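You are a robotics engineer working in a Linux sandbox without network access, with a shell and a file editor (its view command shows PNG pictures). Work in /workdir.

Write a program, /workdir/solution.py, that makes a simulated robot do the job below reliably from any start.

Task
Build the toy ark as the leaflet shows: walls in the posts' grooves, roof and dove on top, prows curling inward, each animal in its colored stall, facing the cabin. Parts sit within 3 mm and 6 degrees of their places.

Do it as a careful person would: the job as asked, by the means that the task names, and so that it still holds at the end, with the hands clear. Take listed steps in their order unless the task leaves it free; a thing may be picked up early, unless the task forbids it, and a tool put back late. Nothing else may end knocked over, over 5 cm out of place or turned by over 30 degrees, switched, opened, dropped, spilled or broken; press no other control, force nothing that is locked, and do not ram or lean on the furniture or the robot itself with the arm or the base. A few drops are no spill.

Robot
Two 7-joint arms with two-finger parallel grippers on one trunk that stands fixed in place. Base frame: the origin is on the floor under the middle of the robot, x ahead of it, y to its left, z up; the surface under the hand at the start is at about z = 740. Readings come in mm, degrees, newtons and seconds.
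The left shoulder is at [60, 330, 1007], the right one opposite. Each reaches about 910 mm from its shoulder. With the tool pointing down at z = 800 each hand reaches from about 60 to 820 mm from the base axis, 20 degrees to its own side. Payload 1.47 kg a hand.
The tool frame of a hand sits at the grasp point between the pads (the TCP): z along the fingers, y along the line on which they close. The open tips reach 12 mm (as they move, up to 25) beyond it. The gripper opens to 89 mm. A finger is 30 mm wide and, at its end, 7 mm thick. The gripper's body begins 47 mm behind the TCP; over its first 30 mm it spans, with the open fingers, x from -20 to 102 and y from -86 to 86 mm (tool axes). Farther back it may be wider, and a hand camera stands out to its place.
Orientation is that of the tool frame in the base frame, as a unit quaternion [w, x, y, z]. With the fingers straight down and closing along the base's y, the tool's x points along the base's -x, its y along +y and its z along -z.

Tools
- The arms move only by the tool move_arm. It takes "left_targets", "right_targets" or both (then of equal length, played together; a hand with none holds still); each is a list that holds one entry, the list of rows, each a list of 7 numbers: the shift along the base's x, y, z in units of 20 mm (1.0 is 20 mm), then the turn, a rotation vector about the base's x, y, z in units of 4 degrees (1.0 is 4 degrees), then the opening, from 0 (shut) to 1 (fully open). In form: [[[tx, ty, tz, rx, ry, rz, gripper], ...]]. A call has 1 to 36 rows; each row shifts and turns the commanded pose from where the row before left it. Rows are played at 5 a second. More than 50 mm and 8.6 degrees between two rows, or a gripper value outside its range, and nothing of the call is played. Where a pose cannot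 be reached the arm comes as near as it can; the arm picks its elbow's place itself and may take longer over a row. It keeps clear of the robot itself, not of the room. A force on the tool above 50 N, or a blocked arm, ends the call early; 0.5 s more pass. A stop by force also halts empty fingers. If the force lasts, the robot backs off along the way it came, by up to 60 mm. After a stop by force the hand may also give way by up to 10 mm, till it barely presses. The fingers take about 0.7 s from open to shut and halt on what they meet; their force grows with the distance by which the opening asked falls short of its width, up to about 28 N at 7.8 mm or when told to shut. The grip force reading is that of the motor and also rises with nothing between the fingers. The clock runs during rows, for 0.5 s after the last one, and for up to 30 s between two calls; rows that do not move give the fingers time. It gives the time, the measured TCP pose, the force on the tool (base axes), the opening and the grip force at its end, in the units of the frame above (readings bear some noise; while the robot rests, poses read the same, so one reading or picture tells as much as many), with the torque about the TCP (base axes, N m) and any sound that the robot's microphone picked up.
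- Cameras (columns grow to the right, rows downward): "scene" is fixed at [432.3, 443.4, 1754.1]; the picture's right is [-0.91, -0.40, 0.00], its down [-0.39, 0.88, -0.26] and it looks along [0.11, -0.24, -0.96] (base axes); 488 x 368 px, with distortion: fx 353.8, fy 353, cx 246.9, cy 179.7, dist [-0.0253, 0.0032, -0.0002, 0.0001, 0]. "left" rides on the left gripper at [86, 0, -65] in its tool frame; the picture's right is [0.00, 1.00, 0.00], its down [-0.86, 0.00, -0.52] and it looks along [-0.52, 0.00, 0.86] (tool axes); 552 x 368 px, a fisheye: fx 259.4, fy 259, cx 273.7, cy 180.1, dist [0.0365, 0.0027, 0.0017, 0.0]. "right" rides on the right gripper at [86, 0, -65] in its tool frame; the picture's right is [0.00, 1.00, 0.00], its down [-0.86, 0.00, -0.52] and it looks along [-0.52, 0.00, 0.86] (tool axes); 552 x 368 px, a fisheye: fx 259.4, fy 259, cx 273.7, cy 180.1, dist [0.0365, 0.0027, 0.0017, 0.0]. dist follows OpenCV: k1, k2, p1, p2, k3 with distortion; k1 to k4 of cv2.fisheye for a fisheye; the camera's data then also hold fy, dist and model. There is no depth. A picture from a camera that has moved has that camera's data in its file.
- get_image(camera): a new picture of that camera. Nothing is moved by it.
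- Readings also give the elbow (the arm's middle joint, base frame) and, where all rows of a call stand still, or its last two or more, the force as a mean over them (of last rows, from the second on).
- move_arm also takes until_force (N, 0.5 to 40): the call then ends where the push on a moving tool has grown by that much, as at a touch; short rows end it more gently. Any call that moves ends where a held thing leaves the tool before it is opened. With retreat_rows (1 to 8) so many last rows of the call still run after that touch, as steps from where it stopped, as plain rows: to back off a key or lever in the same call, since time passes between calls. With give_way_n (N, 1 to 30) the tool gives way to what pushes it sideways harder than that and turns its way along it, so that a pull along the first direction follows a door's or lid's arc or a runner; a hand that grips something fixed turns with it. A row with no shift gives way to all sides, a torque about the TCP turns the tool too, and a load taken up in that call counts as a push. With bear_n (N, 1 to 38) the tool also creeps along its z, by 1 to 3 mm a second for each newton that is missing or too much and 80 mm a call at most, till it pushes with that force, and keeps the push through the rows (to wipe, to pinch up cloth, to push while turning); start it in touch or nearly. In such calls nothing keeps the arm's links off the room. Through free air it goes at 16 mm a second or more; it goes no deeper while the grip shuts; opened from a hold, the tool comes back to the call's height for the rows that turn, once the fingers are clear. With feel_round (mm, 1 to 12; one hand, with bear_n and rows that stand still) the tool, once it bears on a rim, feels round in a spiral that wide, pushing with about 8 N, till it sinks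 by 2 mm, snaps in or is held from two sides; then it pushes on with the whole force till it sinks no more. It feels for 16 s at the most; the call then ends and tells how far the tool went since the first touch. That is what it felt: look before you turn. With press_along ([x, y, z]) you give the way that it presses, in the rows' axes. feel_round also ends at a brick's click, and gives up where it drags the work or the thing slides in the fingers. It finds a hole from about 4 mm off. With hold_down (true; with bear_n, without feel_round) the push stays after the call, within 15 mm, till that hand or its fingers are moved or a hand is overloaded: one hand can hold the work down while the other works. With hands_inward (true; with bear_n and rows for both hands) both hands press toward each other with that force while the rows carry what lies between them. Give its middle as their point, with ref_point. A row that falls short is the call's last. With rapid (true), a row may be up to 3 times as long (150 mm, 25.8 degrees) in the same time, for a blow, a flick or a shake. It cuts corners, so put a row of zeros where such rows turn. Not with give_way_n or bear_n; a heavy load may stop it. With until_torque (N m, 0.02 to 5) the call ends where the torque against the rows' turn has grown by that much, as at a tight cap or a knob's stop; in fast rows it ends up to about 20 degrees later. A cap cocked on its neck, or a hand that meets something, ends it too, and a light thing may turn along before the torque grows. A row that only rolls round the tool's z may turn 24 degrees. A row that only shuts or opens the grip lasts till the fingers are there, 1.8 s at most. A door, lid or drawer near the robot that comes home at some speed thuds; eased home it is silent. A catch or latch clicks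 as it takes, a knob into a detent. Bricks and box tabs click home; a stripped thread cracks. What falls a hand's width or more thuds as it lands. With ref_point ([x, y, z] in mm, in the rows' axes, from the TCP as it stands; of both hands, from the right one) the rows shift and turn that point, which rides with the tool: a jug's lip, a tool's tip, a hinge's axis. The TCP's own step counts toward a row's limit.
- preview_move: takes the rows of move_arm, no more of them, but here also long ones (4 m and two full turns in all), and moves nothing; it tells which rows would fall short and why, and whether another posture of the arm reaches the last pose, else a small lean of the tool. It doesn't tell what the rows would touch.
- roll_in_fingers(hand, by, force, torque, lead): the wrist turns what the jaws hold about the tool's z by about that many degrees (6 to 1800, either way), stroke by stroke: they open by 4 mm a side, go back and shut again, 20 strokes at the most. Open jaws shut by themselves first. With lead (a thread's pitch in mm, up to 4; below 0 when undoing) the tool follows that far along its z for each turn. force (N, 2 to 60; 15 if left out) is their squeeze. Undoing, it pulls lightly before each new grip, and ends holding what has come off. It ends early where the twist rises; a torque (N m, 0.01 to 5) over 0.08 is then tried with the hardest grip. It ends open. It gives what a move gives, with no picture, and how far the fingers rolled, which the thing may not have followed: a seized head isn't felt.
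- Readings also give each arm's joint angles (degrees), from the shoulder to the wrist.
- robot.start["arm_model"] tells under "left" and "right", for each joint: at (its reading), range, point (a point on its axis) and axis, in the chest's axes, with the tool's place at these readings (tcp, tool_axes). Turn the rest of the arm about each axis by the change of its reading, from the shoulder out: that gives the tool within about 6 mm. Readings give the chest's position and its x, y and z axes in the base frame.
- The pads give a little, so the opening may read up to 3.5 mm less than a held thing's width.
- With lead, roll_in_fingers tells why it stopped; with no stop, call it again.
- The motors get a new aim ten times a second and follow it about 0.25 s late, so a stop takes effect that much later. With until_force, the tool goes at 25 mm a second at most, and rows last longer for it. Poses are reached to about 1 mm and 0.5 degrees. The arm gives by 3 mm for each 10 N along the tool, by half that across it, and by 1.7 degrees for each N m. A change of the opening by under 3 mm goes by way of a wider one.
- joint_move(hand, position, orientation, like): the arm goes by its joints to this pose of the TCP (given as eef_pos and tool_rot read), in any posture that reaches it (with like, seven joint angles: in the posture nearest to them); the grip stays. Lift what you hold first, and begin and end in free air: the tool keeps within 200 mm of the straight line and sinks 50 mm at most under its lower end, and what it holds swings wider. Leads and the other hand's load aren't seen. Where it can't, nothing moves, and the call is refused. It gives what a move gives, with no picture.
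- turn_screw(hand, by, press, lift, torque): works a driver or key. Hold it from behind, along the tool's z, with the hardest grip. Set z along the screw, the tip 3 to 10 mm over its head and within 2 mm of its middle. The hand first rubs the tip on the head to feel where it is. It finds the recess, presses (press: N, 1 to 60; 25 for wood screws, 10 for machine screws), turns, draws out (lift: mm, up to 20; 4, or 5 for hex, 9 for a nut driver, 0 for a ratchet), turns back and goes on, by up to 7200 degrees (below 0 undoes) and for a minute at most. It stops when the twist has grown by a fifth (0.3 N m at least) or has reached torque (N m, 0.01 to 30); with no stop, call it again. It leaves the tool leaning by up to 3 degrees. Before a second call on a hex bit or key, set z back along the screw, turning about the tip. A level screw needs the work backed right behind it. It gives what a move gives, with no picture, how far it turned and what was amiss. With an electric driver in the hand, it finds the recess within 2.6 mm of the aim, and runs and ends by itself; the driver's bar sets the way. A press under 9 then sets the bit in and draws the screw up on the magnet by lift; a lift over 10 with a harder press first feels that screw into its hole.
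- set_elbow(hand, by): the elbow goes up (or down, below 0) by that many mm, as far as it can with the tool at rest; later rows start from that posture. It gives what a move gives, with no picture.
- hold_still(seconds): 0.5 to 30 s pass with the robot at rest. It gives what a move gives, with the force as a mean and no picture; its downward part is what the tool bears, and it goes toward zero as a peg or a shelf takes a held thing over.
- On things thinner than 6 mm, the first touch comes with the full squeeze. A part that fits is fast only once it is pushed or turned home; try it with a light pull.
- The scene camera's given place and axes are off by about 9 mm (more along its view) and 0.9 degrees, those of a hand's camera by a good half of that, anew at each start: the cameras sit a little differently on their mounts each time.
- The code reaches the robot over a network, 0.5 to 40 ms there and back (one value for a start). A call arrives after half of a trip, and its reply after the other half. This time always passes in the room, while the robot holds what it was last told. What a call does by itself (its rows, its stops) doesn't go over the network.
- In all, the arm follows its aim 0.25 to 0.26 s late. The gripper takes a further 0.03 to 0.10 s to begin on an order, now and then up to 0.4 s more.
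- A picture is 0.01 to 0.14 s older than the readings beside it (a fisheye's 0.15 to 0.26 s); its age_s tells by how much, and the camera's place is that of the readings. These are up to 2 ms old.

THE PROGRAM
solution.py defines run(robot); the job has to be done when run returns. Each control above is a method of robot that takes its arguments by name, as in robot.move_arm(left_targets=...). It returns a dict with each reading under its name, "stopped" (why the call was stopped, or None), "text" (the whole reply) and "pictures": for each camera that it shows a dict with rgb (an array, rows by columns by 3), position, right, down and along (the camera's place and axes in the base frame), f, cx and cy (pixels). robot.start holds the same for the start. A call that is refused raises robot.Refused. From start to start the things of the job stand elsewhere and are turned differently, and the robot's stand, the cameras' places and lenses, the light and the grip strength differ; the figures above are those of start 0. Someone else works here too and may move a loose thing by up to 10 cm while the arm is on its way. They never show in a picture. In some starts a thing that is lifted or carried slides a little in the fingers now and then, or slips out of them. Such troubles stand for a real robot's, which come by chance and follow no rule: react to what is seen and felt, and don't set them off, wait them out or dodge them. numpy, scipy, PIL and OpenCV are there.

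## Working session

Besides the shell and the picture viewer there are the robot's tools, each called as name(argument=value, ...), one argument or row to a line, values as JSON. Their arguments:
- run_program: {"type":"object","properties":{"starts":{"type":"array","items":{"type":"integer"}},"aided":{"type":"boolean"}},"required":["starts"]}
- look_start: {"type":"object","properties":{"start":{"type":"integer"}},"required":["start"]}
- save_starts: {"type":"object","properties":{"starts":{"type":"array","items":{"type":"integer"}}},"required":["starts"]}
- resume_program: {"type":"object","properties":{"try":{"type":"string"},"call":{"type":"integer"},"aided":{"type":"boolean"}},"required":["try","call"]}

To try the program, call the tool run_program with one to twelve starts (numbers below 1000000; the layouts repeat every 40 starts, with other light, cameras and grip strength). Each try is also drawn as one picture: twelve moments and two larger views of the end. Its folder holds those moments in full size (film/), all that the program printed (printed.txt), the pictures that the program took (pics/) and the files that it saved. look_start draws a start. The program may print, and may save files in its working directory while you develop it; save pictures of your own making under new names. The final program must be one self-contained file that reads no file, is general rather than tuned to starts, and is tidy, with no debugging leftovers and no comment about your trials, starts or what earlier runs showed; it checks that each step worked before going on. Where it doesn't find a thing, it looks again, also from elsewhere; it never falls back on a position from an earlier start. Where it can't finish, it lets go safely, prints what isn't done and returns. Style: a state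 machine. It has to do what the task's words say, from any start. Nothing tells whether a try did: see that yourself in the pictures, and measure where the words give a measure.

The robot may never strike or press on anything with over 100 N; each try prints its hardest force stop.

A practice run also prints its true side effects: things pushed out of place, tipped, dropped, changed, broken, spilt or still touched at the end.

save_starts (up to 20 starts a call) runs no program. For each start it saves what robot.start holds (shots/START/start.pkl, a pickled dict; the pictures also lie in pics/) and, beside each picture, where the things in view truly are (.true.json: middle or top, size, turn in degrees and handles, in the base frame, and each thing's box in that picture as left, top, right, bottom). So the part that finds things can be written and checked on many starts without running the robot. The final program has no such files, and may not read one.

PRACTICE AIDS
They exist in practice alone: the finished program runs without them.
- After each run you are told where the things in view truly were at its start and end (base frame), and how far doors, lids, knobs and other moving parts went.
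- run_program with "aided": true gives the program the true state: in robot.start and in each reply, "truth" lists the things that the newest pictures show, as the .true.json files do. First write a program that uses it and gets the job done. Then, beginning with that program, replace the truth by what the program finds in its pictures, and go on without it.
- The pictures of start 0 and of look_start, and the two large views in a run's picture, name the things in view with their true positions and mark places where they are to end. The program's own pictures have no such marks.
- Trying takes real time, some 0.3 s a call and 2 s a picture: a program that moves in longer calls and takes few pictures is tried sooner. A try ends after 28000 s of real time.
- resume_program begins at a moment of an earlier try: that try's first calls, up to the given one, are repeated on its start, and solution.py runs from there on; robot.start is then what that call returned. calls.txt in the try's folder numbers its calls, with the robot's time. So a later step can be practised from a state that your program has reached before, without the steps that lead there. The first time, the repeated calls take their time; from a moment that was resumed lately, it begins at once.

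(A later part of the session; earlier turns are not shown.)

run_program(
  starts=[44,50,52,53,54,55,56,58,59,60,61,63],
  aided=true,
)

```text
start 44: the program ran to its end; ended at 1705 s after 919 calls; force stops 0; side effects: none; picture: runs/026_start44/film.png
truly, at the start (base frame, mm): ark hull middle [717.0, -65.0, 767.0], turned -90.0 degrees; grooved post middle [523.0, 222.0, 783.0], turned -82.0 degrees; grooved post middle [475.0, 242.0, 783.0], turned -4.0 degrees; grooved post middle [541.0, 304.0, 783.0], turned -2.0 degrees; grooved post middle [549.0, 143.0, 783.0], turned 103.0 degrees; door wall middle [675.0, 246.0, 782.0], turned 0.0 degrees; window wall middle [675.0, 322.0, 782.0], turned 0.0 degrees; end wall middle [675.0, 284.0, 782.0], turned 0.0 degrees; end wall middle [675.0, 208.0, 782.0], turned 0.0 degrees; ark roof middle [843.0, -400.0, 765.0], turned 32.0 degrees; curled prow middle [487.0, -399.0, 781.0], turned -90.0 degrees; curled prow middle [603.0, -399.0, 781.0], turned -90.0 degrees; wooden dove middle [504.0, -461.0, 765.0], turned 98.0 degrees; wooden sheep middle [582.0, -51.0, 759.0], turned -140.0 degrees; wooden sheep middle [628.0, -340.0, 759.0], turned 9.0 degrees; wooden giraffe middle [453.0, -83.0, 780.0], turned -94.0 degrees
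truly, at the end (base frame, mm): ark hull middle [666.0, -66.0, 767.0], turned -86.0 degrees; grooved post middle [633.0, -123.0, 823.0], turned -176.0 degrees; grooved post middle [698.0, -9.0, 823.0], turned 4.0 degrees; grooved post middle [626.0, -14.0, 823.0], turned 94.0 degrees; door wall middle [630.0, -69.0, 830.0], turned -86.0 degrees; ark roof middle [667.0, -67.0, 883.0], turned 93.0 degrees; curled prow middle [678.0, -252.0, 815.0], turned -86.0 degrees; curled prow middle [653.0, 119.0, 815.0], turned 94.0 degrees; wooden dove middle [667.0, -66.0, 919.0], turned -86.0 degrees; wooden sheep middle [520.0, 105.0, 759.0], turned 0.0 degrees; wooden sheep middle [677.0, 78.0, 806.0], turned -86.0 degrees; wooden giraffe middle [470.0, -76.0, 780.0], turned 0.0 degrees; wooden giraffe middle [470.0, 20.0, 780.0], turned 0.0 degrees; wooden elephant middle [652.0, -162.0, 811.0], turned 94.0 degrees; wooden elephant middle [694.0, -160.0, 811.0], turned 94.0 degrees; wooden lion middle [655.0, -211.0, 810.0], turned 93.0 degrees

start 50: the program ran to its end; ended at 1133 s after 652 calls; force stops 0; side effects: none; picture: runs/026_start50/film.png
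truly, at the start (base frame, mm): ark hull middle [675.0, -50.0, 767.0], turned -90.0 degrees; grooved post middle [462.0, 320.0, 783.0], turned -96.0 degrees; grooved post middle [572.0, 237.0, 783.0], turned -18.0 degrees; grooved post middle [578.0, 317.0, 783.0], turned -20.0 degrees; grooved post middle [471.0, 187.0, 783.0], turned 120.0 degrees; door wall middle [675.0, 246.0, 782.0], turned 0.0 degrees; window wall middle [675.0, 322.0, 782.0], turned 0.0 degrees; end wall middle [675.0, 284.0, 782.0], turned 0.0 degrees; end wall middle [675.0, 208.0, 782.0], turned 0.0 degrees; ark roof middle [812.0, -353.0, 765.0], turned 59.0 degrees; curled prow middle [487.0, -399.0, 781.0], turned -90.0 degrees; curled prow middle [603.0, -399.0, 781.0], turned -90.0 degrees; wooden dove middle [492.0, -223.0, 765.0], turned 6.0 degrees; wooden sheep middle [539.0, -46.0, 759.0], turned -133.0 degrees; wooden sheep middle [561.0, 70.0, 759.0], turned 64.0 degrees; wooden giraffe middle [515.0, -120.0, 780.0], turned 57.0 degrees
truly, at the end (base frame, mm): ark hull middle [675.0, -50.0, 767.0], turned -90.0 degrees; grooved post middle [712.0, 5.0, 823.0], turned 0.0 degrees; grooved post middle [639.0, -105.0, 823.0], turned 180.0 degrees; grooved post middle [639.0, 5.0, 823.0], turned 90.0 degrees; door wall middle [639.0, -50.0, 830.0], turned -90.0 degrees; ark roof middle [677.0, -51.0, 883.0], turned 89.0 degrees; curled prow middle [675.0, -236.0, 815.0], turned -89.0 degrees; curled prow middle [676.0, 136.0, 815.0], turned 90.0 degrees; wooden dove middle [677.0, -50.0, 919.0], turned -90.0 degrees; wooden sheep middle [696.0, 94.0, 806.0], turned -90.0 degrees; wooden sheep middle [654.0, 94.0, 806.0], turned -90.0 degrees; wooden giraffe middle [697.0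, 46.0, 827.0], turned -91.0 degrees; wooden giraffe middle [655.0, 45.0, 827.0], turned -90.0 degrees; wooden elephant middle [696.0, -146.0, 811.0], turned 90.0 degrees; wooden elephant middle [655.0, -145.0, 811.0], turned 90.0 degrees; wooden lion middle [696.0, -193.0, 810.0], turned 90.0 degrees
The ark is built.

start 52: the program ran to its end; ended at 1314 s after 748 calls; force stops 0; side effects: none; picture: runs/026_start52/film.png
truly, at the start (base frame, mm): ark hull middle [717.0, 140.0, 767.0], turned -89.0 degrees; grooved post middle [447.0, 413.0, 783.0], turned -54.0 degrees; grooved post middle [570.0, 491.0, 783.0], turned -19.0 degrees; grooved post middle [486.0, 518.0, 783.0], turned -7.0 degrees; grooved post middle [529.0, 516.0, 783.0], turned 87.0 degrees; door wall middle [675.0, 446.0, 782.0], turned 0.0 degrees; window wall middle [675.0, 522.0, 782.0], turned 0.0 degrees; end wall middle [675.0, 484.0, 782.0], turned 0.0 degrees; end wall middle [675.0, 408.0, 782.0], turned 0.0 degrees; ark roof middle [707.0, -191.0, 765.0], turned -81.0 degrees; curled prow middle [487.0, -199.0, 781.0], turned -90.0 degrees; curled prow middle [603.0, -199.0, 781.0], turned -90.0 degrees; wooden dove middle [820.0, -175.0, 765.0], turned -45.0 degrees; wooden sheep middle [454.0, 183.0, 759.0], turned -82.0 degrees; wooden sheep middle [543.0, -125.0, 759.0], turned 93.0 degrees; wooden giraffe middle [594.0, -50.0, 780.0], turned 14.0 degrees
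truly, at the end (base frame, mm): ark hull middle [696.0, 140.0, 767.0], turned -92.0 degrees; grooved post middle [730.0, 83.0, 823.0], turned -92.0 degrees; grooved post middle [657.0, 86.0, 823.0], turned 178.0 degrees; grooved post middle [734.0, 193.0, 823.0], turned -2.0 degrees; grooved post middle [662.0, 197.0, 823.0], turned 88.0 degrees; door wall middle [660.0, 141.0, 830.0], turned -93.0 degrees; ark roof middle [697.0, 139.0, 883.0], turned -93.0 degrees; curled prow middle [703.0, 326.0, 815.0], turned 88.0 degrees; curled prow middle [688.0, -46.0, 815.0], turned -92.0 degrees; wooden dove middle [697.0, 139.0, 919.0], turned -93.0 degrees; wooden sheep middle [723.0, 282.0, 806.0], turned -92.0 degrees; wooden sheep middle [681.0, 284.0, 806.0], turned -93.0 degrees; wooden giraffe middle [679.0, 236.0, 827.0], turned -92.0 degrees; wooden giraffe middle [721.0, 235.0, 827.0], turned -92.0 degrees; wooden elephant middle [713.0, 44.0, 811.0], turned 88.0 degrees; wooden elephant middle [671.0, 46.0, 811.0], turned 88.0 degrees
The ark is built.

start 53: the program ran to its end; ended at 1741 s after 874 calls; force stops 0; side effects: none; picture: runs/026_start53/film.png
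truly, at the start (base frame, mm): ark hull middle [675.0, 150.0, 767.0], turned -90.0 degrees; grooved post middle [429.0, 467.0, 783.0], turned -87.0 degrees; grooved post middle [549.0, 336.0, 783.0], turned -16.0 degrees; grooved post middle [510.0, 542.0, 783.0], turned -9.0 degrees; grooved post middle [549.0, 468.0, 783.0], turned 60.0 degrees; door wall middle [675.0, 446.0, 782.0], turned 0.0 degrees; window wall middle [675.0, 522.0, 782.0], turned 0.0 degrees; end wall middle [675.0, 484.0, 782.0], turned 0.0 degrees; end wall middle [675.0, 408.0, 782.0], turned 0.0 degrees; ark roof middle [750.0, -226.0, 765.0], turned -1.0 degrees; curled prow middle [487.0, -199.0, 781.0], turned -90.0 degrees; curled prow middle [603.0, -199.0, 781.0], turned -90.0 degrees; wooden dove middle [522.0, -91.0, 765.0], turned -31.0 degrees; wooden sheep middle [563.0, 391.0, 759.0], turned -15.0 degrees; wooden sheep middle [467.0, 31.0, 759.0], turned 30.0 degrees; wooden giraffe middle [621.0, -91.0, 780.0], turned -138.0 degrees
truly, at the end (base frame, mm): ark hull middle [677.0, 149.0, 767.0], turned -90.0 degrees; grooved post middle [714.0, 94.0, 823.0], turned -90.0 degrees; grooved post middle [641.0, 94.0, 823.0], turned -180.0 degrees; grooved post middle [641.0, 204.0, 823.0], turned 90.0 degrees; door wall middle [641.0, 149.0, 830.0], turned -90.0 degrees; end wall middle [678.0, 94.0, 830.0], turned 0.0 degrees; ark roof middle [677.0, 149.0, 883.0], turned 90.0 degrees; curled prow middle [678.0, -36.0, 815.0], turned -90.0 degrees; curled prow middle [677.0, 335.0, 815.0], turned 90.0 degrees; wooden dove middle [677.0, 149.0, 919.0], turned -90.0 degrees; wooden sheep middle [656.0, 293.0, 806.0], turned -90.0 degrees; wooden sheep middle [698.0,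 293.0, 806.0], turned -90.0 degrees; wooden giraffe middle [656.0, 245.0, 827.0], turned -90.0 degrees; wooden giraffe middle [698.0, 244.0, 827.0], turned -90.0 degrees; wooden elephant middle [657.0, 53.0, 811.0], turned 90.0 degrees; wooden elephant middle [699.0, 54.0, 811.0], turned 91.0 degrees

start 54: the program ran to its end; ended at 1223 s after 710 calls; force stops 0; side effects: none; picture: runs/026_start54/film.png
truly, at the start (base frame, mm): ark hull middle [722.0, 69.0, 767.0], turned -83.0 degrees; grooved post middle [542.0, 409.0, 783.0], turned -84.0 degrees; grooved post middle [582.0, 291.0, 783.0], turned 14.0 degrees; grooved post middle [632.0, 426.0, 783.0], turned 2.0 degrees; grooved post middle [615.0, 353.0, 783.0], turned 56.0 degrees; door wall middle [725.0, 346.0, 782.0], turned 0.0 degrees; window wall middle [725.0, 422.0, 782.0], turned 0.0 degrees; end wall middle [725.0, 384.0, 782.0], turned 0.0 degrees; end wall middle [725.0, 308.0, 782.0], turned 0.0 degrees; ark roof middle [868.0, -278.0, 765.0], turned -50.0 degrees; curled prow middle [537.0, -299.0, 781.0], turned -90.0 degrees; curled prow middle [653.0, -299.0, 781.0], turned -90.0 degrees; wooden dove middle [531.0, -168.0, 765.0], turned 30.0 degrees; wooden sheep middle [535.0, 182.0, 759.0], turned -89.0 degrees; wooden sheep middle [568.0, -222.0, 759.0], turned -2.0 degrees; wooden giraffe middle [517.0, -101.0, 780.0], turned 16.0 degrees
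truly, at the end (base frame, mm): ark hull middle [700.0, 66.0, 767.0], turned -88.0 degrees; grooved post middle [734.0, 122.0, 823.0], turned 2.0 degrees; grooved post middle [662.0, 120.0, 823.0], turned 92.0 degrees; grooved post middle [665.0, 9.0, 823.0], turned -178.0 degrees; door wall middle [664.0, 65.0, 830.0], turned -88.0 degrees; end wall middle [697.0, 121.0, 830.0], turned 2.0 degrees; ark roof middle [700.0, 67.0, 883.0], turned 92.0 degrees; curled prow middle [706.0, -121.0, 815.0], turned -88.0 degrees; curled prow middle [694.0, 252.0, 815.0], turned 92.0 degrees; wooden dove middle [700.0, 67.0, 919.0], turned -88.0 degrees; wooden sheep middle [716.0, 210.0, 806.0], turned -89.0 degrees; wooden sheep middle [675.0, 208.0, 806.0], turned -88.0 degrees; wooden giraffe middle [718.0, 162.0, 827.0], turned -89.0 degrees; wooden giraffe middle [675.0, 160.0, 827.0], turned -88.0 degrees; wooden elephant middle [682.0, -31.0, 811.0], turned 91.0 degrees; wooden elephant middle [724.0, -30.0, 811.0], turned 92.0 degrees
The ark is built.

start 55: the program ran to its end; ended at 1703 s after 873 calls; force stops 0; side effects: ark elephant2 is still touched; picture: runs/026_start55/film.png
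truly, at the start (base frame, mm): ark hull middle [715.0, 157.0, 767.0], turned -94.0 degrees; grooved post middle [484.0, 407.0, 783.0], turned -125.0 degrees; grooved post middle [476.0, 468.0, 783.0], turned -9.0 degrees; grooved post middle [536.0, 428.0, 783.0], turned 0.0 degrees; grooved post middle [525.0, 507.0, 783.0], turned 105.0 degrees; door wall middle [675.0, 446.0, 782.0], turned 0.0 degrees; window wall middle [675.0, 522.0, 782.0], turned 0.0 degrees; end wall middle [675.0, 484.0, 782.0], turned 0.0 degrees; end wall middle [675.0, 408.0, 782.0], turned 0.0 degrees; ark roof middle [759.0, -216.0, 765.0], turned 0.0 degrees; curled prow middle [487.0, -199.0, 781.0], turned -90.0 degrees; curled prow middle [603.0, -199.0, 781.0], turned -90.0 degrees; wooden dove middle [429.0, 81.0, 765.0], turned -87.0 degrees; wooden sheep middle [573.0, 503.0, 759.0], turned 118.0 degrees; wooden sheep middle [452.0, -48.0, 759.0], turned 1.0 degrees; wooden giraffe middle [498.0, 277.0, 780.0], turned 23.0 degrees
truly, at the end (base frame, mm): ark hull middle [698.0, 158.0, 767.0], turned -90.0 degrees; grooved post middle [662.0, 213.0, 823.0], turned 90.0 degrees; grooved post middle [662.0, 103.0, 823.0], turned 180.0 degrees; grooved post middle [735.0, 213.0, 823.0], turned 0.0 degrees; door wall middle [662.0, 157.0, 830.0], turned -90.0 degrees; end wall middle [697.0, 213.0, 830.0], turned -1.0 degrees; ark roof middle [700.0, 158.0, 883.0], turned 90.0 degrees; curled prow middle [699.0, 344.0, 815.0], turned 90.0 degrees; curled prow middle [697.0, -28.0, 815.0], turned -90.0 degrees; wooden dove middle [700.0, 158.0, 919.0], turned -90.0 degrees; wooden sheep middle [720.0, 300.0, 806.0], turned -90.0 degrees; wooden sheep middle [677.0, 301.0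, 806.0], turned -90.0 degrees; wooden giraffe middle [720.0, 253.0, 827.0], turned -90.0 degrees; wooden giraffe middle [678.0, 253.0, 827.0], turned -91.0 degrees; wooden elephant middle [719.0, 63.0, 811.0], turned 90.0 degrees; wooden elephant middle [470.0, 0.0, 829.0], turned -1.0 degrees

start 56: the program ran to its end; ended at 1710 s after 884 calls; force stops 0; side effects: none; picture: runs/026_start56/film.png
truly, at the start (base frame, mm): ark hull middle [661.0, 136.0, 767.0], turned -92.0 degrees; grooved post middle [474.0, 550.0, 783.0], turned -89.0 degrees; grooved post middle [430.0, 333.0, 783.0], turned -11.0 degrees; grooved post middle [536.0, 519.0, 783.0], turned -24.0 degrees; grooved post middle [456.0, 404.0, 783.0], turned 53.0 degrees; door wall middle [675.0, 446.0, 782.0], turned 0.0 degrees; window wall middle [675.0, 522.0, 782.0], turned 0.0 degrees; end wall middle [675.0, 484.0, 782.0], turned 0.0 degrees; end wall middle [675.0, 408.0, 782.0], turned 0.0 degrees; ark roof middle [794.0, -200.0, 765.0], turned -33.0 degrees; curled prow middle [487.0, -199.0, 781.0], turned -90.0 degrees; curled prow middle [603.0, -199.0, 781.0], turned -90.0 degrees; wooden dove middle [640.0, -256.0, 765.0], turned -93.0 degrees; wooden sheep middle [449.0, 273.0, 759.0], turned -72.0 degrees; wooden sheep middle [579.0, -153.0, 759.0], turned -110.0 degrees; wooden giraffe middle [438.0, -124.0, 780.0], turned -125.0 degrees
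truly, at the end (base frame, mm): ark hull middle [662.0, 136.0, 767.0], turned -93.0 degrees; grooved post middle [623.0, 83.0, 823.0], turned 178.0 degrees; grooved post middle [696.0, 79.0, 823.0], turned -93.0 degrees; door wall middle [626.0, 137.0, 830.0], turned -92.0 degrees; end wall middle [659.0, 82.0, 830.0], turned -3.0 degrees; ark roof middle [663.0, 135.0, 883.0], turned 88.0 degrees; curled prow middle [654.0, -50.0, 815.0], turned -93.0 degrees; curled prow middle [670.0, 321.0, 815.0], turned 87.0 degrees; wooden dove middle [663.0, 136.0, 919.0], turned -91.0 degrees; wooden sheep middle [690.0, 277.0, 806.0], turned -93.0 degrees; wooden sheep middle [648.0, 280.0, 806.0], turned -93.0 degrees; wooden giraffe middle [645.0, 231.0, 827.0], turned -92.0 degrees; wooden elephant middle [637.0, 42.0, 811.0], turned 88.0 degrees; wooden elephant middle [679.0, 40.0, 811.0], turned 88.0 degrees; wooden lion middle [470.0, 125.0, 763.0], turned 0.0 degrees; wooden lion middle [677.0, -8.0, 810.0], turned 88.0 degrees

start 58: the program ran to its end; ended at 1180 s after 687 calls; force stops 0; side effects: none; picture: runs/026_start58/film.png
truly, at the start (base frame, mm): ark hull middle [666.0, 55.0, 767.0], turned -86.0 degrees; grooved post middle [533.0, 372.0, 783.0], turned -84.0 degrees; grooved post middle [436.0, 283.0, 783.0], turned 5.0 degrees; grooved post middle [461.0, 402.0, 783.0], turned 32.0 degrees; grooved post middle [515.0, 416.0, 783.0], turned 95.0 degrees; door wall middle [675.0, 396.0, 782.0], turned 0.0 degrees; window wall middle [675.0, 472.0, 782.0], turned 0.0 degrees; end wall middle [675.0, 434.0, 782.0], turned 0.0 degrees; end wall middle [675.0, 358.0, 782.0], turned 0.0 degrees; ark roof middle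 [752.0, -257.0, 765.0], turned -24.0 degrees; curled prow middle [487.0, -249.0, 781.0], turned -90.0 degrees; curled prow middle [603.0, -249.0, 781.0], turned -90.0 degrees; wooden dove middle [482.0, -292.0, 765.0], turned -175.0 degrees; wooden sheep middle [587.0, 313.0, 759.0], turned 143.0 degrees; wooden sheep middle [448.0, 120.0, 759.0], turned 50.0 degrees; wooden giraffe middle [513.0, 122.0, 780.0], turned 112.0 degrees
truly, at the end (base frame, mm): ark hull middle [667.0, 53.0, 767.0], turned -86.0 degrees; grooved post middle [627.0, 106.0, 823.0], turned 94.0 degrees; grooved post middle [699.0, 111.0, 823.0], turned 4.0 degrees; grooved post middle [635.0, -4.0, 823.0], turned -176.0 degrees; door wall middle [631.0, 50.0, 830.0], turned -86.0 degrees; end wall middle [664.0, 108.0, 830.0], turned 4.0 degrees; ark roof middle [666.0, 52.0, 883.0], turned 94.0 degrees; curled prow middle [654.0, 238.0, 815.0], turned 94.0 degrees; curled prow middle [679.0, -133.0, 815.0], turned -86.0 degrees; wooden dove middle [666.0, 53.0, 919.0], turned -86.0 degrees; wooden sheep middle [677.0, 197.0, 806.0], turned -86.0 degrees; wooden sheep middle [636.0, 194.0, 806.0], turned -86.0 degrees; wooden giraffe middle [640.0, 147.0, 827.0], turned -86.0 degrees; wooden giraffe middle [682.0, 149.0, 827.0], turned -86.0 degrees; wooden elephant middle [653.0, -43.0, 811.0], turned 94.0 degrees; wooden lion middle [698.0, -88.0, 810.0], turned 94.0 degrees
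The ark is built.

start 59: the program ran to its end; ended at 1278 s after 760 calls; force stops 0; side effects: none; picture: runs/026_start59/film.png
truly, at the start (base frame, mm): ark hull middle [676.0, -28.0, 767.0], turned -98.0 degrees; grooved post middle [453.0, 275.0, 783.0], turned -121.0 degrees; grooved post middle [510.0, 280.0, 783.0], turned -2.0 degrees; grooved post middle [460.0, 383.0, 783.0], turned -32.0 degrees; grooved post middle [576.0, 337.0, 783.0], turned 102.0 degrees; door wall middle [675.0, 296.0, 782.0], turned 0.0 degrees; window wall middle [675.0, 372.0, 782.0], turned 0.0 degrees; end wall middle [675.0, 334.0, 782.0], turned 0.0 degrees; end wall middle [675.0, 258.0, 782.0], turned 0.0 degrees; ark roof middle [755.0, -324.0, 765.0], turned -169.0 degrees; curled prow middle [487.0, -349.0, 781.0], turned -90.0 degrees; curled prow middle [603.0, -349.0, 781.0], turned -90.0 degrees; wooden dove middle [524.0, -223.0, 765.0], turned 165.0 degrees; wooden sheep middle [487.0, 33.0, 759.0], turned 98.0 degrees; wooden sheep middle [445.0, -210.0, 759.0], turned -128.0 degrees; wooden giraffe middle [602.0, 253.0, 780.0], turned 94.0 degrees
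truly, at the end (base frame, mm): ark hull middle [676.0, -29.0, 767.0], turned -99.0 degrees; grooved post middle [704.0, -89.0, 823.0], turned -99.0 degrees; grooved post middle [632.0, -78.0, 823.0], turned 171.0 degrees; grooved post middle [649.0, 31.0, 823.0], turned 81.0 degrees; door wall middle [640.0, -24.0, 830.0], turned -98.0 degrees; end wall middle [668.0, -84.0, 830.0], turned -8.0 degrees; ark roof middle [676.0, -29.0, 883.0], turned -98.0 degrees; curled prow middle [704.0, 155.0, 815.0], turned 81.0 degrees; curled prow middle [648.0, -213.0, 815.0], turned -99.0 degrees; wooden dove middle [676.0, -28.0, 919.0], turned -99.0 degrees; wooden sheep middle [676.0, 115.0, 806.0], turned -98.0 degrees; wooden sheep middle [718.0, 109.0, 806.0], turned -99.0 degrees; wooden giraffe middle [669.0, 68.0, 827.0], turned -99.0 degrees; wooden giraffe middle [711.0, 62.0, 827.0], turned -99.0 degrees; wooden elephant middle [683.0, -126.0, 811.0], turned 82.0 degrees; wooden elephant middle [641.0, -120.0, 811.0], turned 81.0 degrees
The ark is built.

start 60: the program ran to its end; ended at 1703 s after 1000 calls; force stops 0; side effects: ark giraffe2 is still touched; picture: runs/026_start60/film.png
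truly, at the start (base frame, mm): ark hull middle [722.0, 169.0, 767.0], turned -90.0 degrees; grooved post middle [478.0, 546.0, 783.0], turned -90.0 degrees; grooved post middle [628.0, 470.0, 783.0], turned 9.0 degrees; grooved post middle [501.0, 482.0, 783.0], turned 34.0 degrees; grooved post middle [619.0, 360.0, 783.0], turned 118.0 degrees; door wall middle [725.0, 446.0, 782.0], turned 0.0 degrees; window wall middle [725.0, 522.0, 782.0], turned 0.0 degrees; end wall middle [725.0, 484.0, 782.0], turned 0.0 degrees; end wall middle [725.0, 408.0, 782.0], turned 0.0 degrees; ark roof middle [783.0, -146.0, 765.0], turned -113.0 degrees; curled prow middle [537.0, -199.0, 781.0], turned -90.0 degrees; curled prow middle [653.0, -199.0, 781.0], turned -90.0 degrees; wooden dove middle [501.0, -266.0, 765.0], turned -175.0 degrees; wooden sheep middle [500.0, 360.0, 759.0], turned -9.0 degrees; wooden sheep middle [536.0, -131.0, 759.0], turned -166.0 degrees; wooden giraffe middle [534.0, 423.0, 780.0], turned 71.0 degrees
truly, at the end (base frame, mm): ark hull middle [684.0, 209.0, 767.0], turned -88.0 degrees; grooved post middle [646.0, 263.0, 823.0], turned 91.0 degrees; grooved post middle [650.0, 153.0, 823.0], turned -178.0 degrees; grooved post middle [719.0, 266.0, 823.0], turned 2.0 degrees; door wall middle [648.0, 209.0, 830.0], turned -88.0 degrees; end wall middle [683.0, 264.0, 830.0], turned 1.0 degrees; ark roof middle [685.0, 208.0, 883.0], turned 92.0 degrees; curled prow middle [691.0, 24.0, 815.0], turned -88.0 degrees; curled prow middle [678.0, 395.0, 815.0], turned 92.0 degrees; wooden dove middle [685.0, 209.0, 919.0], turned -88.0 degrees; wooden sheep middle [700.0, 353.0, 806.0], turned -88.0 degrees; wooden sheep middle [659.0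, 351.0, 806.0], turned -88.0 degrees; wooden giraffe middle [522.0, 2.0, 780.0], turned 1.0 degrees; wooden giraffe middle [661.0, 304.0, 894.0], turned -89.0 degrees; wooden elephant middle [709.0, 115.0, 811.0], turned 92.0 degrees; wooden elephant middle [614.0, -45.0, 764.0], turned 0.0 degrees

start 61: the program ran to its end; ended at 1718 s after 897 calls; force stops 0; side effects: none; picture: runs/026_start61/film.png
truly, at the start (base frame, mm): ark hull middle [711.0, 33.0, 767.0], turned -86.0 degrees; grooved post middle [481.0, 413.0, 783.0], turned -116.0 degrees; grooved post middle [547.0, 232.0, 783.0], turned 11.0 degrees; grooved post middle [525.0, 446.0, 783.0], turned -25.0 degrees; grooved post middle [505.0, 293.0, 783.0], turned 115.0 degrees; door wall middle [675.0, 346.0, 782.0], turned 0.0 degrees; window wall middle [675.0, 422.0, 782.0], turned 0.0 degrees; end wall middle [675.0, 384.0, 782.0], turned 0.0 degrees; end wall middle [675.0, 308.0, 782.0], turned 0.0 degrees; ark roof middle [787.0, -275.0, 765.0], turned 178.0 degrees; curled prow middle [487.0, -299.0, 781.0], turned -90.0 degrees; curled prow middle [603.0, -299.0, 781.0], turned -90.0 degrees; wooden dove middle [636.0, -238.0, 765.0], turned -5.0 degrees; wooden sheep middle [550.0, 114.0, 759.0], turned -77.0 degrees; wooden sheep middle [524.0, -368.0, 759.0], turned -178.0 degrees; wooden giraffe middle [542.0, -52.0, 780.0], turned 20.0 degrees
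truly, at the end (base frame, mm): ark hull middle [695.0, 30.0, 767.0], turned -89.0 degrees; grooved post middle [732.0, -25.0, 823.0], turned -89.0 degrees; grooved post middle [660.0, -26.0, 823.0], turned -179.0 degrees; grooved post middle [658.0, 84.0, 823.0], turned 91.0 degrees; door wall middle [659.0, 30.0, 830.0], turned -89.0 degrees; end wall middle [696.0, -25.0, 830.0], turned 1.0 degrees; ark roof middle [695.0, 29.0, 883.0], turned -90.0 degrees; curled prow middle [697.0, -157.0, 815.0], turned -90.0 degrees; curled prow middle [693.0, 215.0, 815.0], turned 91.0 degrees; wooden dove middle [695.0, 29.0, 919.0], turned -90.0 degrees; wooden sheep middle [714.0, 173.0, 806.0], turned -89.0 degrees; wooden sheep middle [495.0, 90.0, 759.0], turned 0.0 degrees; wooden giraffe middle [465.0, 0.0, 780.0], turned 0.0 degrees; wooden giraffe middle [715.0, 125.0, 827.0], turned -90.0 degrees; wooden elephant middle [675.0, -66.0, 811.0], turned 91.0 degrees; wooden elephant middle [717.0, -66.0, 811.0], turned 91.0 degrees

start 63: the program ran to its end; ended at 1446 s after 863 calls; force stops 0; side effects: none; picture: runs/026_start63/film.png
truly, at the start (base frame, mm): ark hull middle [681.0, -28.0, 767.0], turned -92.0 degrees; grooved post middle [466.0, 337.0, 783.0], turned -74.0 degrees; grooved post middle [549.0, 203.0, 783.0], turned 8.0 degrees; grooved post middle [576.0, 272.0, 783.0], turned 7.0 degrees; grooved post middle [491.0, 283.0, 783.0], turned 66.0 degrees; door wall middle [675.0, 246.0, 782.0], turned 0.0 degrees; window wall middle [675.0, 322.0, 782.0], turned 0.0 degrees; end wall middle [675.0, 284.0, 782.0], turned 0.0 degrees; end wall middle [675.0, 208.0, 782.0], turned 0.0 degrees; ark roof middle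 [750.0, -406.0, 765.0], turned 11.0 degrees; curled prow middle [487.0, -399.0, 781.0], turned -90.0 degrees; curled prow middle [603.0, -399.0, 781.0], turned -90.0 degrees; wooden dove middle [456.0, -247.0, 765.0], turned 114.0 degrees; wooden sheep middle [450.0, 136.0, 759.0], turned 101.0 degrees; wooden sheep middle [544.0, -271.0, 759.0], turned 141.0 degrees; wooden giraffe middle [448.0, 225.0, 780.0], turned -167.0 degrees
truly, at the end (base frame, mm): ark hull middle [682.0, -29.0, 767.0], turned -92.0 degrees; grooved post middle [645.0, -83.0, 823.0], turned 178.0 degrees; grooved post middle [717.0, -85.0, 823.0], turned -92.0 degrees; grooved post middle [720.0, 25.0, 823.0], turned -2.0 degrees; grooved post middle [648.0, 27.0, 823.0], turned 88.0 degrees; door wall middle [647.0, -28.0, 830.0], turned -92.0 degrees; ark roof middle [683.0, -29.0, 883.0], turned 88.0 degrees; curled prow middle [689.0, 157.0, 815.0], turned 88.0 degrees; curled prow middle [676.0, -215.0, 815.0], turned -92.0 degrees; wooden dove middle [683.0, -29.0, 919.0], turned -92.0 degrees; wooden sheep middle [708.0, 113.0, 806.0], turned -92.0 degrees; wooden sheep middle [667.0, 114.0, 806.0], turned -92.0 degrees; wooden giraffe middle [707.0, 65.0, 827.0], turned -92.0 degrees; wooden giraffe middle [665.0, 67.0, 827.0], turned -92.0 degrees; wooden elephant middle [659.0, -124.0, 811.0], turned 88.0 degrees; wooden elephant middle [701.0, -125.0, 811.0], turned 88.0 degrees
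The ark is built.
```

```bash
cd /workdir; wc -l src/*.py; grep -cE "FAIL|LOOP|SKIP" /tmp/dry_all.txt; grep -E "FAIL|LOOP|SKIP" /tmp/dry_all.txt | head -20; tail -3 /tmp/dry_all.txt | cut -c1-200; for s in 44 53 55 56 60 61 50 52 54 58 59 63; do echo == $s; grep EXAMINE runs/026_start$s/log.txt | cut -c1-200 | head -20; done
```

```text
  248 src/a_geometry.py
  133 src/b_models.py
  426 src/c_vision.py
  314 src/d_scene.py
  177 src/e_arm.py
  262 src/f_plan.py
  358 src/g_build.py
 1918 total
1
31 hull 716>716,14 n=19 32s >sheR24/24(8) FAIL:window wall girR36/36(8) >proR12/12(11)@slot SKIP:roof SKIP:dove
37 hull 692>692,16 n=21 33s >proR0/0(10)@slot
38 hull 678>678,44 n=20 28s proL45/45(8)
39 hull 666>666,-55 n=23 31s >girR24/24(9) >sheL24/24(8) >sheR12/12(7)
== 44
[785 1373]   EXAMINE post [626.  -13.5 783. ] yaw 94.5 up [-0.   -0.02  1.  ] TRUE [ 0.2  0.2 -3. ] yaw -1 tilt 0 mine tilt 1
[785 1373]   EXAMINE post [697.4  -8.6 783. ] yaw 3.4 up [ 0.01 -0.01  1.  ] TRUE [ 0.3 -0.  -3. ] yaw 1 tilt 0 mine tilt 1
== 53
[641 1118]   EXAMINE post [713.3  94.3 779.8] yaw -95.3 up [-0.03 -0.04  1.  ] TRUE [1.2 1.6 0.2] yaw 5 tilt 0 mine tilt 3
== 55
[687 1198]   EXAMINE post [661.8 213.  782.2] yaw 88.7 up [-0.  0.  1.] TRUE [ 0.4 -0.  -2.2] yaw 1 tilt 0 mine tilt 0
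[687 1198]   EXAMINE post [661.  103.1 782.2] yaw 179.3 up [-0.01 -0.    1.  ] TRUE [ 0.3 -0.  -2.2] yaw 1 tilt 0 mine tilt 0
[687 1198]   EXAMINE end wall [697.  103.1 796.2] yaw -0.3 up [-0.02 -0.01  1.  ] TRUE [ 0.6  0.2 -1.7] yaw -1 tilt 0 mine tilt 1
== 56
[699 1192]   EXAMINE post [627.7 193.  782.8] yaw 87.4 up [ 0. -0.  1.] TRUE [ 0.2  0.  -2.8] yaw -0 tilt 0 mine tilt 0
[699 1192]   EXAMINE post [622.5  83.9 782.8] yaw 177.6 up [-0. -0.  1.] TRUE [ 0.6 -0.7 -2.8] yaw -1 tilt 0 mine tilt 0
== 60
[935 1538]   EXAMINE post [650.  153.1 782.9] yaw -178.8 up [-0.01 -0.01  1.  ] TRUE [ 0.3  0.3 -2.9] yaw 1 tilt 0 mine tilt 1
[935 1538]   EXAMINE door wall [648.8 209.1 797.1] yaw -88.9 up [-0.02 -0.02  1.  ] TRUE [-0.   0.7 -2.5] yaw 1 tilt 0 mine tilt 2
[935 1538]   EXAMINE giraffe [702.6 307.  788.7] yaw -87.9 up [-0.23 -0.01  0.97] TRUE [-0.4 -0.4 -0.6] yaw -0 tilt 14 mine tilt 13
== 61
[725 1288]   EXAMINE post [658.1  84.4 782.9] yaw 91.7 up [-0.01 -0.02  1.  ] TRUE [ 0.2  0.5 -2.9] yaw -1 tilt 0 mine tilt 1
== 50
== 52
[744 1299]   EXAMINE post [657.4  85.9 782.5] yaw 177.1 up [0.01 0.01 1.  ] TRUE [-0.6 -0.2 -2.5] yaw 1 tilt 0 mine tilt 1
== 54
[699 1209]   EXAMINE post [665.4   9.4 782.9] yaw -178.5 up [ 0. -0.  1.] TRUE [-0.5 -0.3 -2.9] yaw 0 tilt 0 mine tilt 0
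== 58
[681 1166]   EXAMINE post [698.6 110.2 782.8] yaw 4.8 up [-0. -0.  1.] TRUE [ 0.6  0.9 -2.8] yaw -1 tilt 0 mine tilt 0
== 59
[757 1263]   EXAMINE post [704.5 -88.  782.7] yaw -98.2 up [-0.01 -0.    1.  ] TRUE [-0.1 -0.8 -2.7] yaw -1 tilt 0 mine tilt 1
[757 1263]   EXAMINE post [648.4  31.6 782.7] yaw 81.7 up [ 0.   -0.01  1.  ] TRUE [ 0.4 -0.1 -2.7] yaw -1 tilt 0 mine tilt 1
[757 1263]   EXAMINE post [632.6 -77.2 782.8] yaw 176.5 up [ 0.   -0.02  1.  ] TRUE [-0.6 -0.1 -2.8] yaw -6 tilt 0 mine tilt 1
== 63
[853 1430]   EXAMINE post [719.9  24.8 782.5] yaw -2.9 up [ 0.   -0.01  1.  ] TRUE [-0.1  0.7 -2.5] yaw 1 tilt 0 mine tilt 1
```

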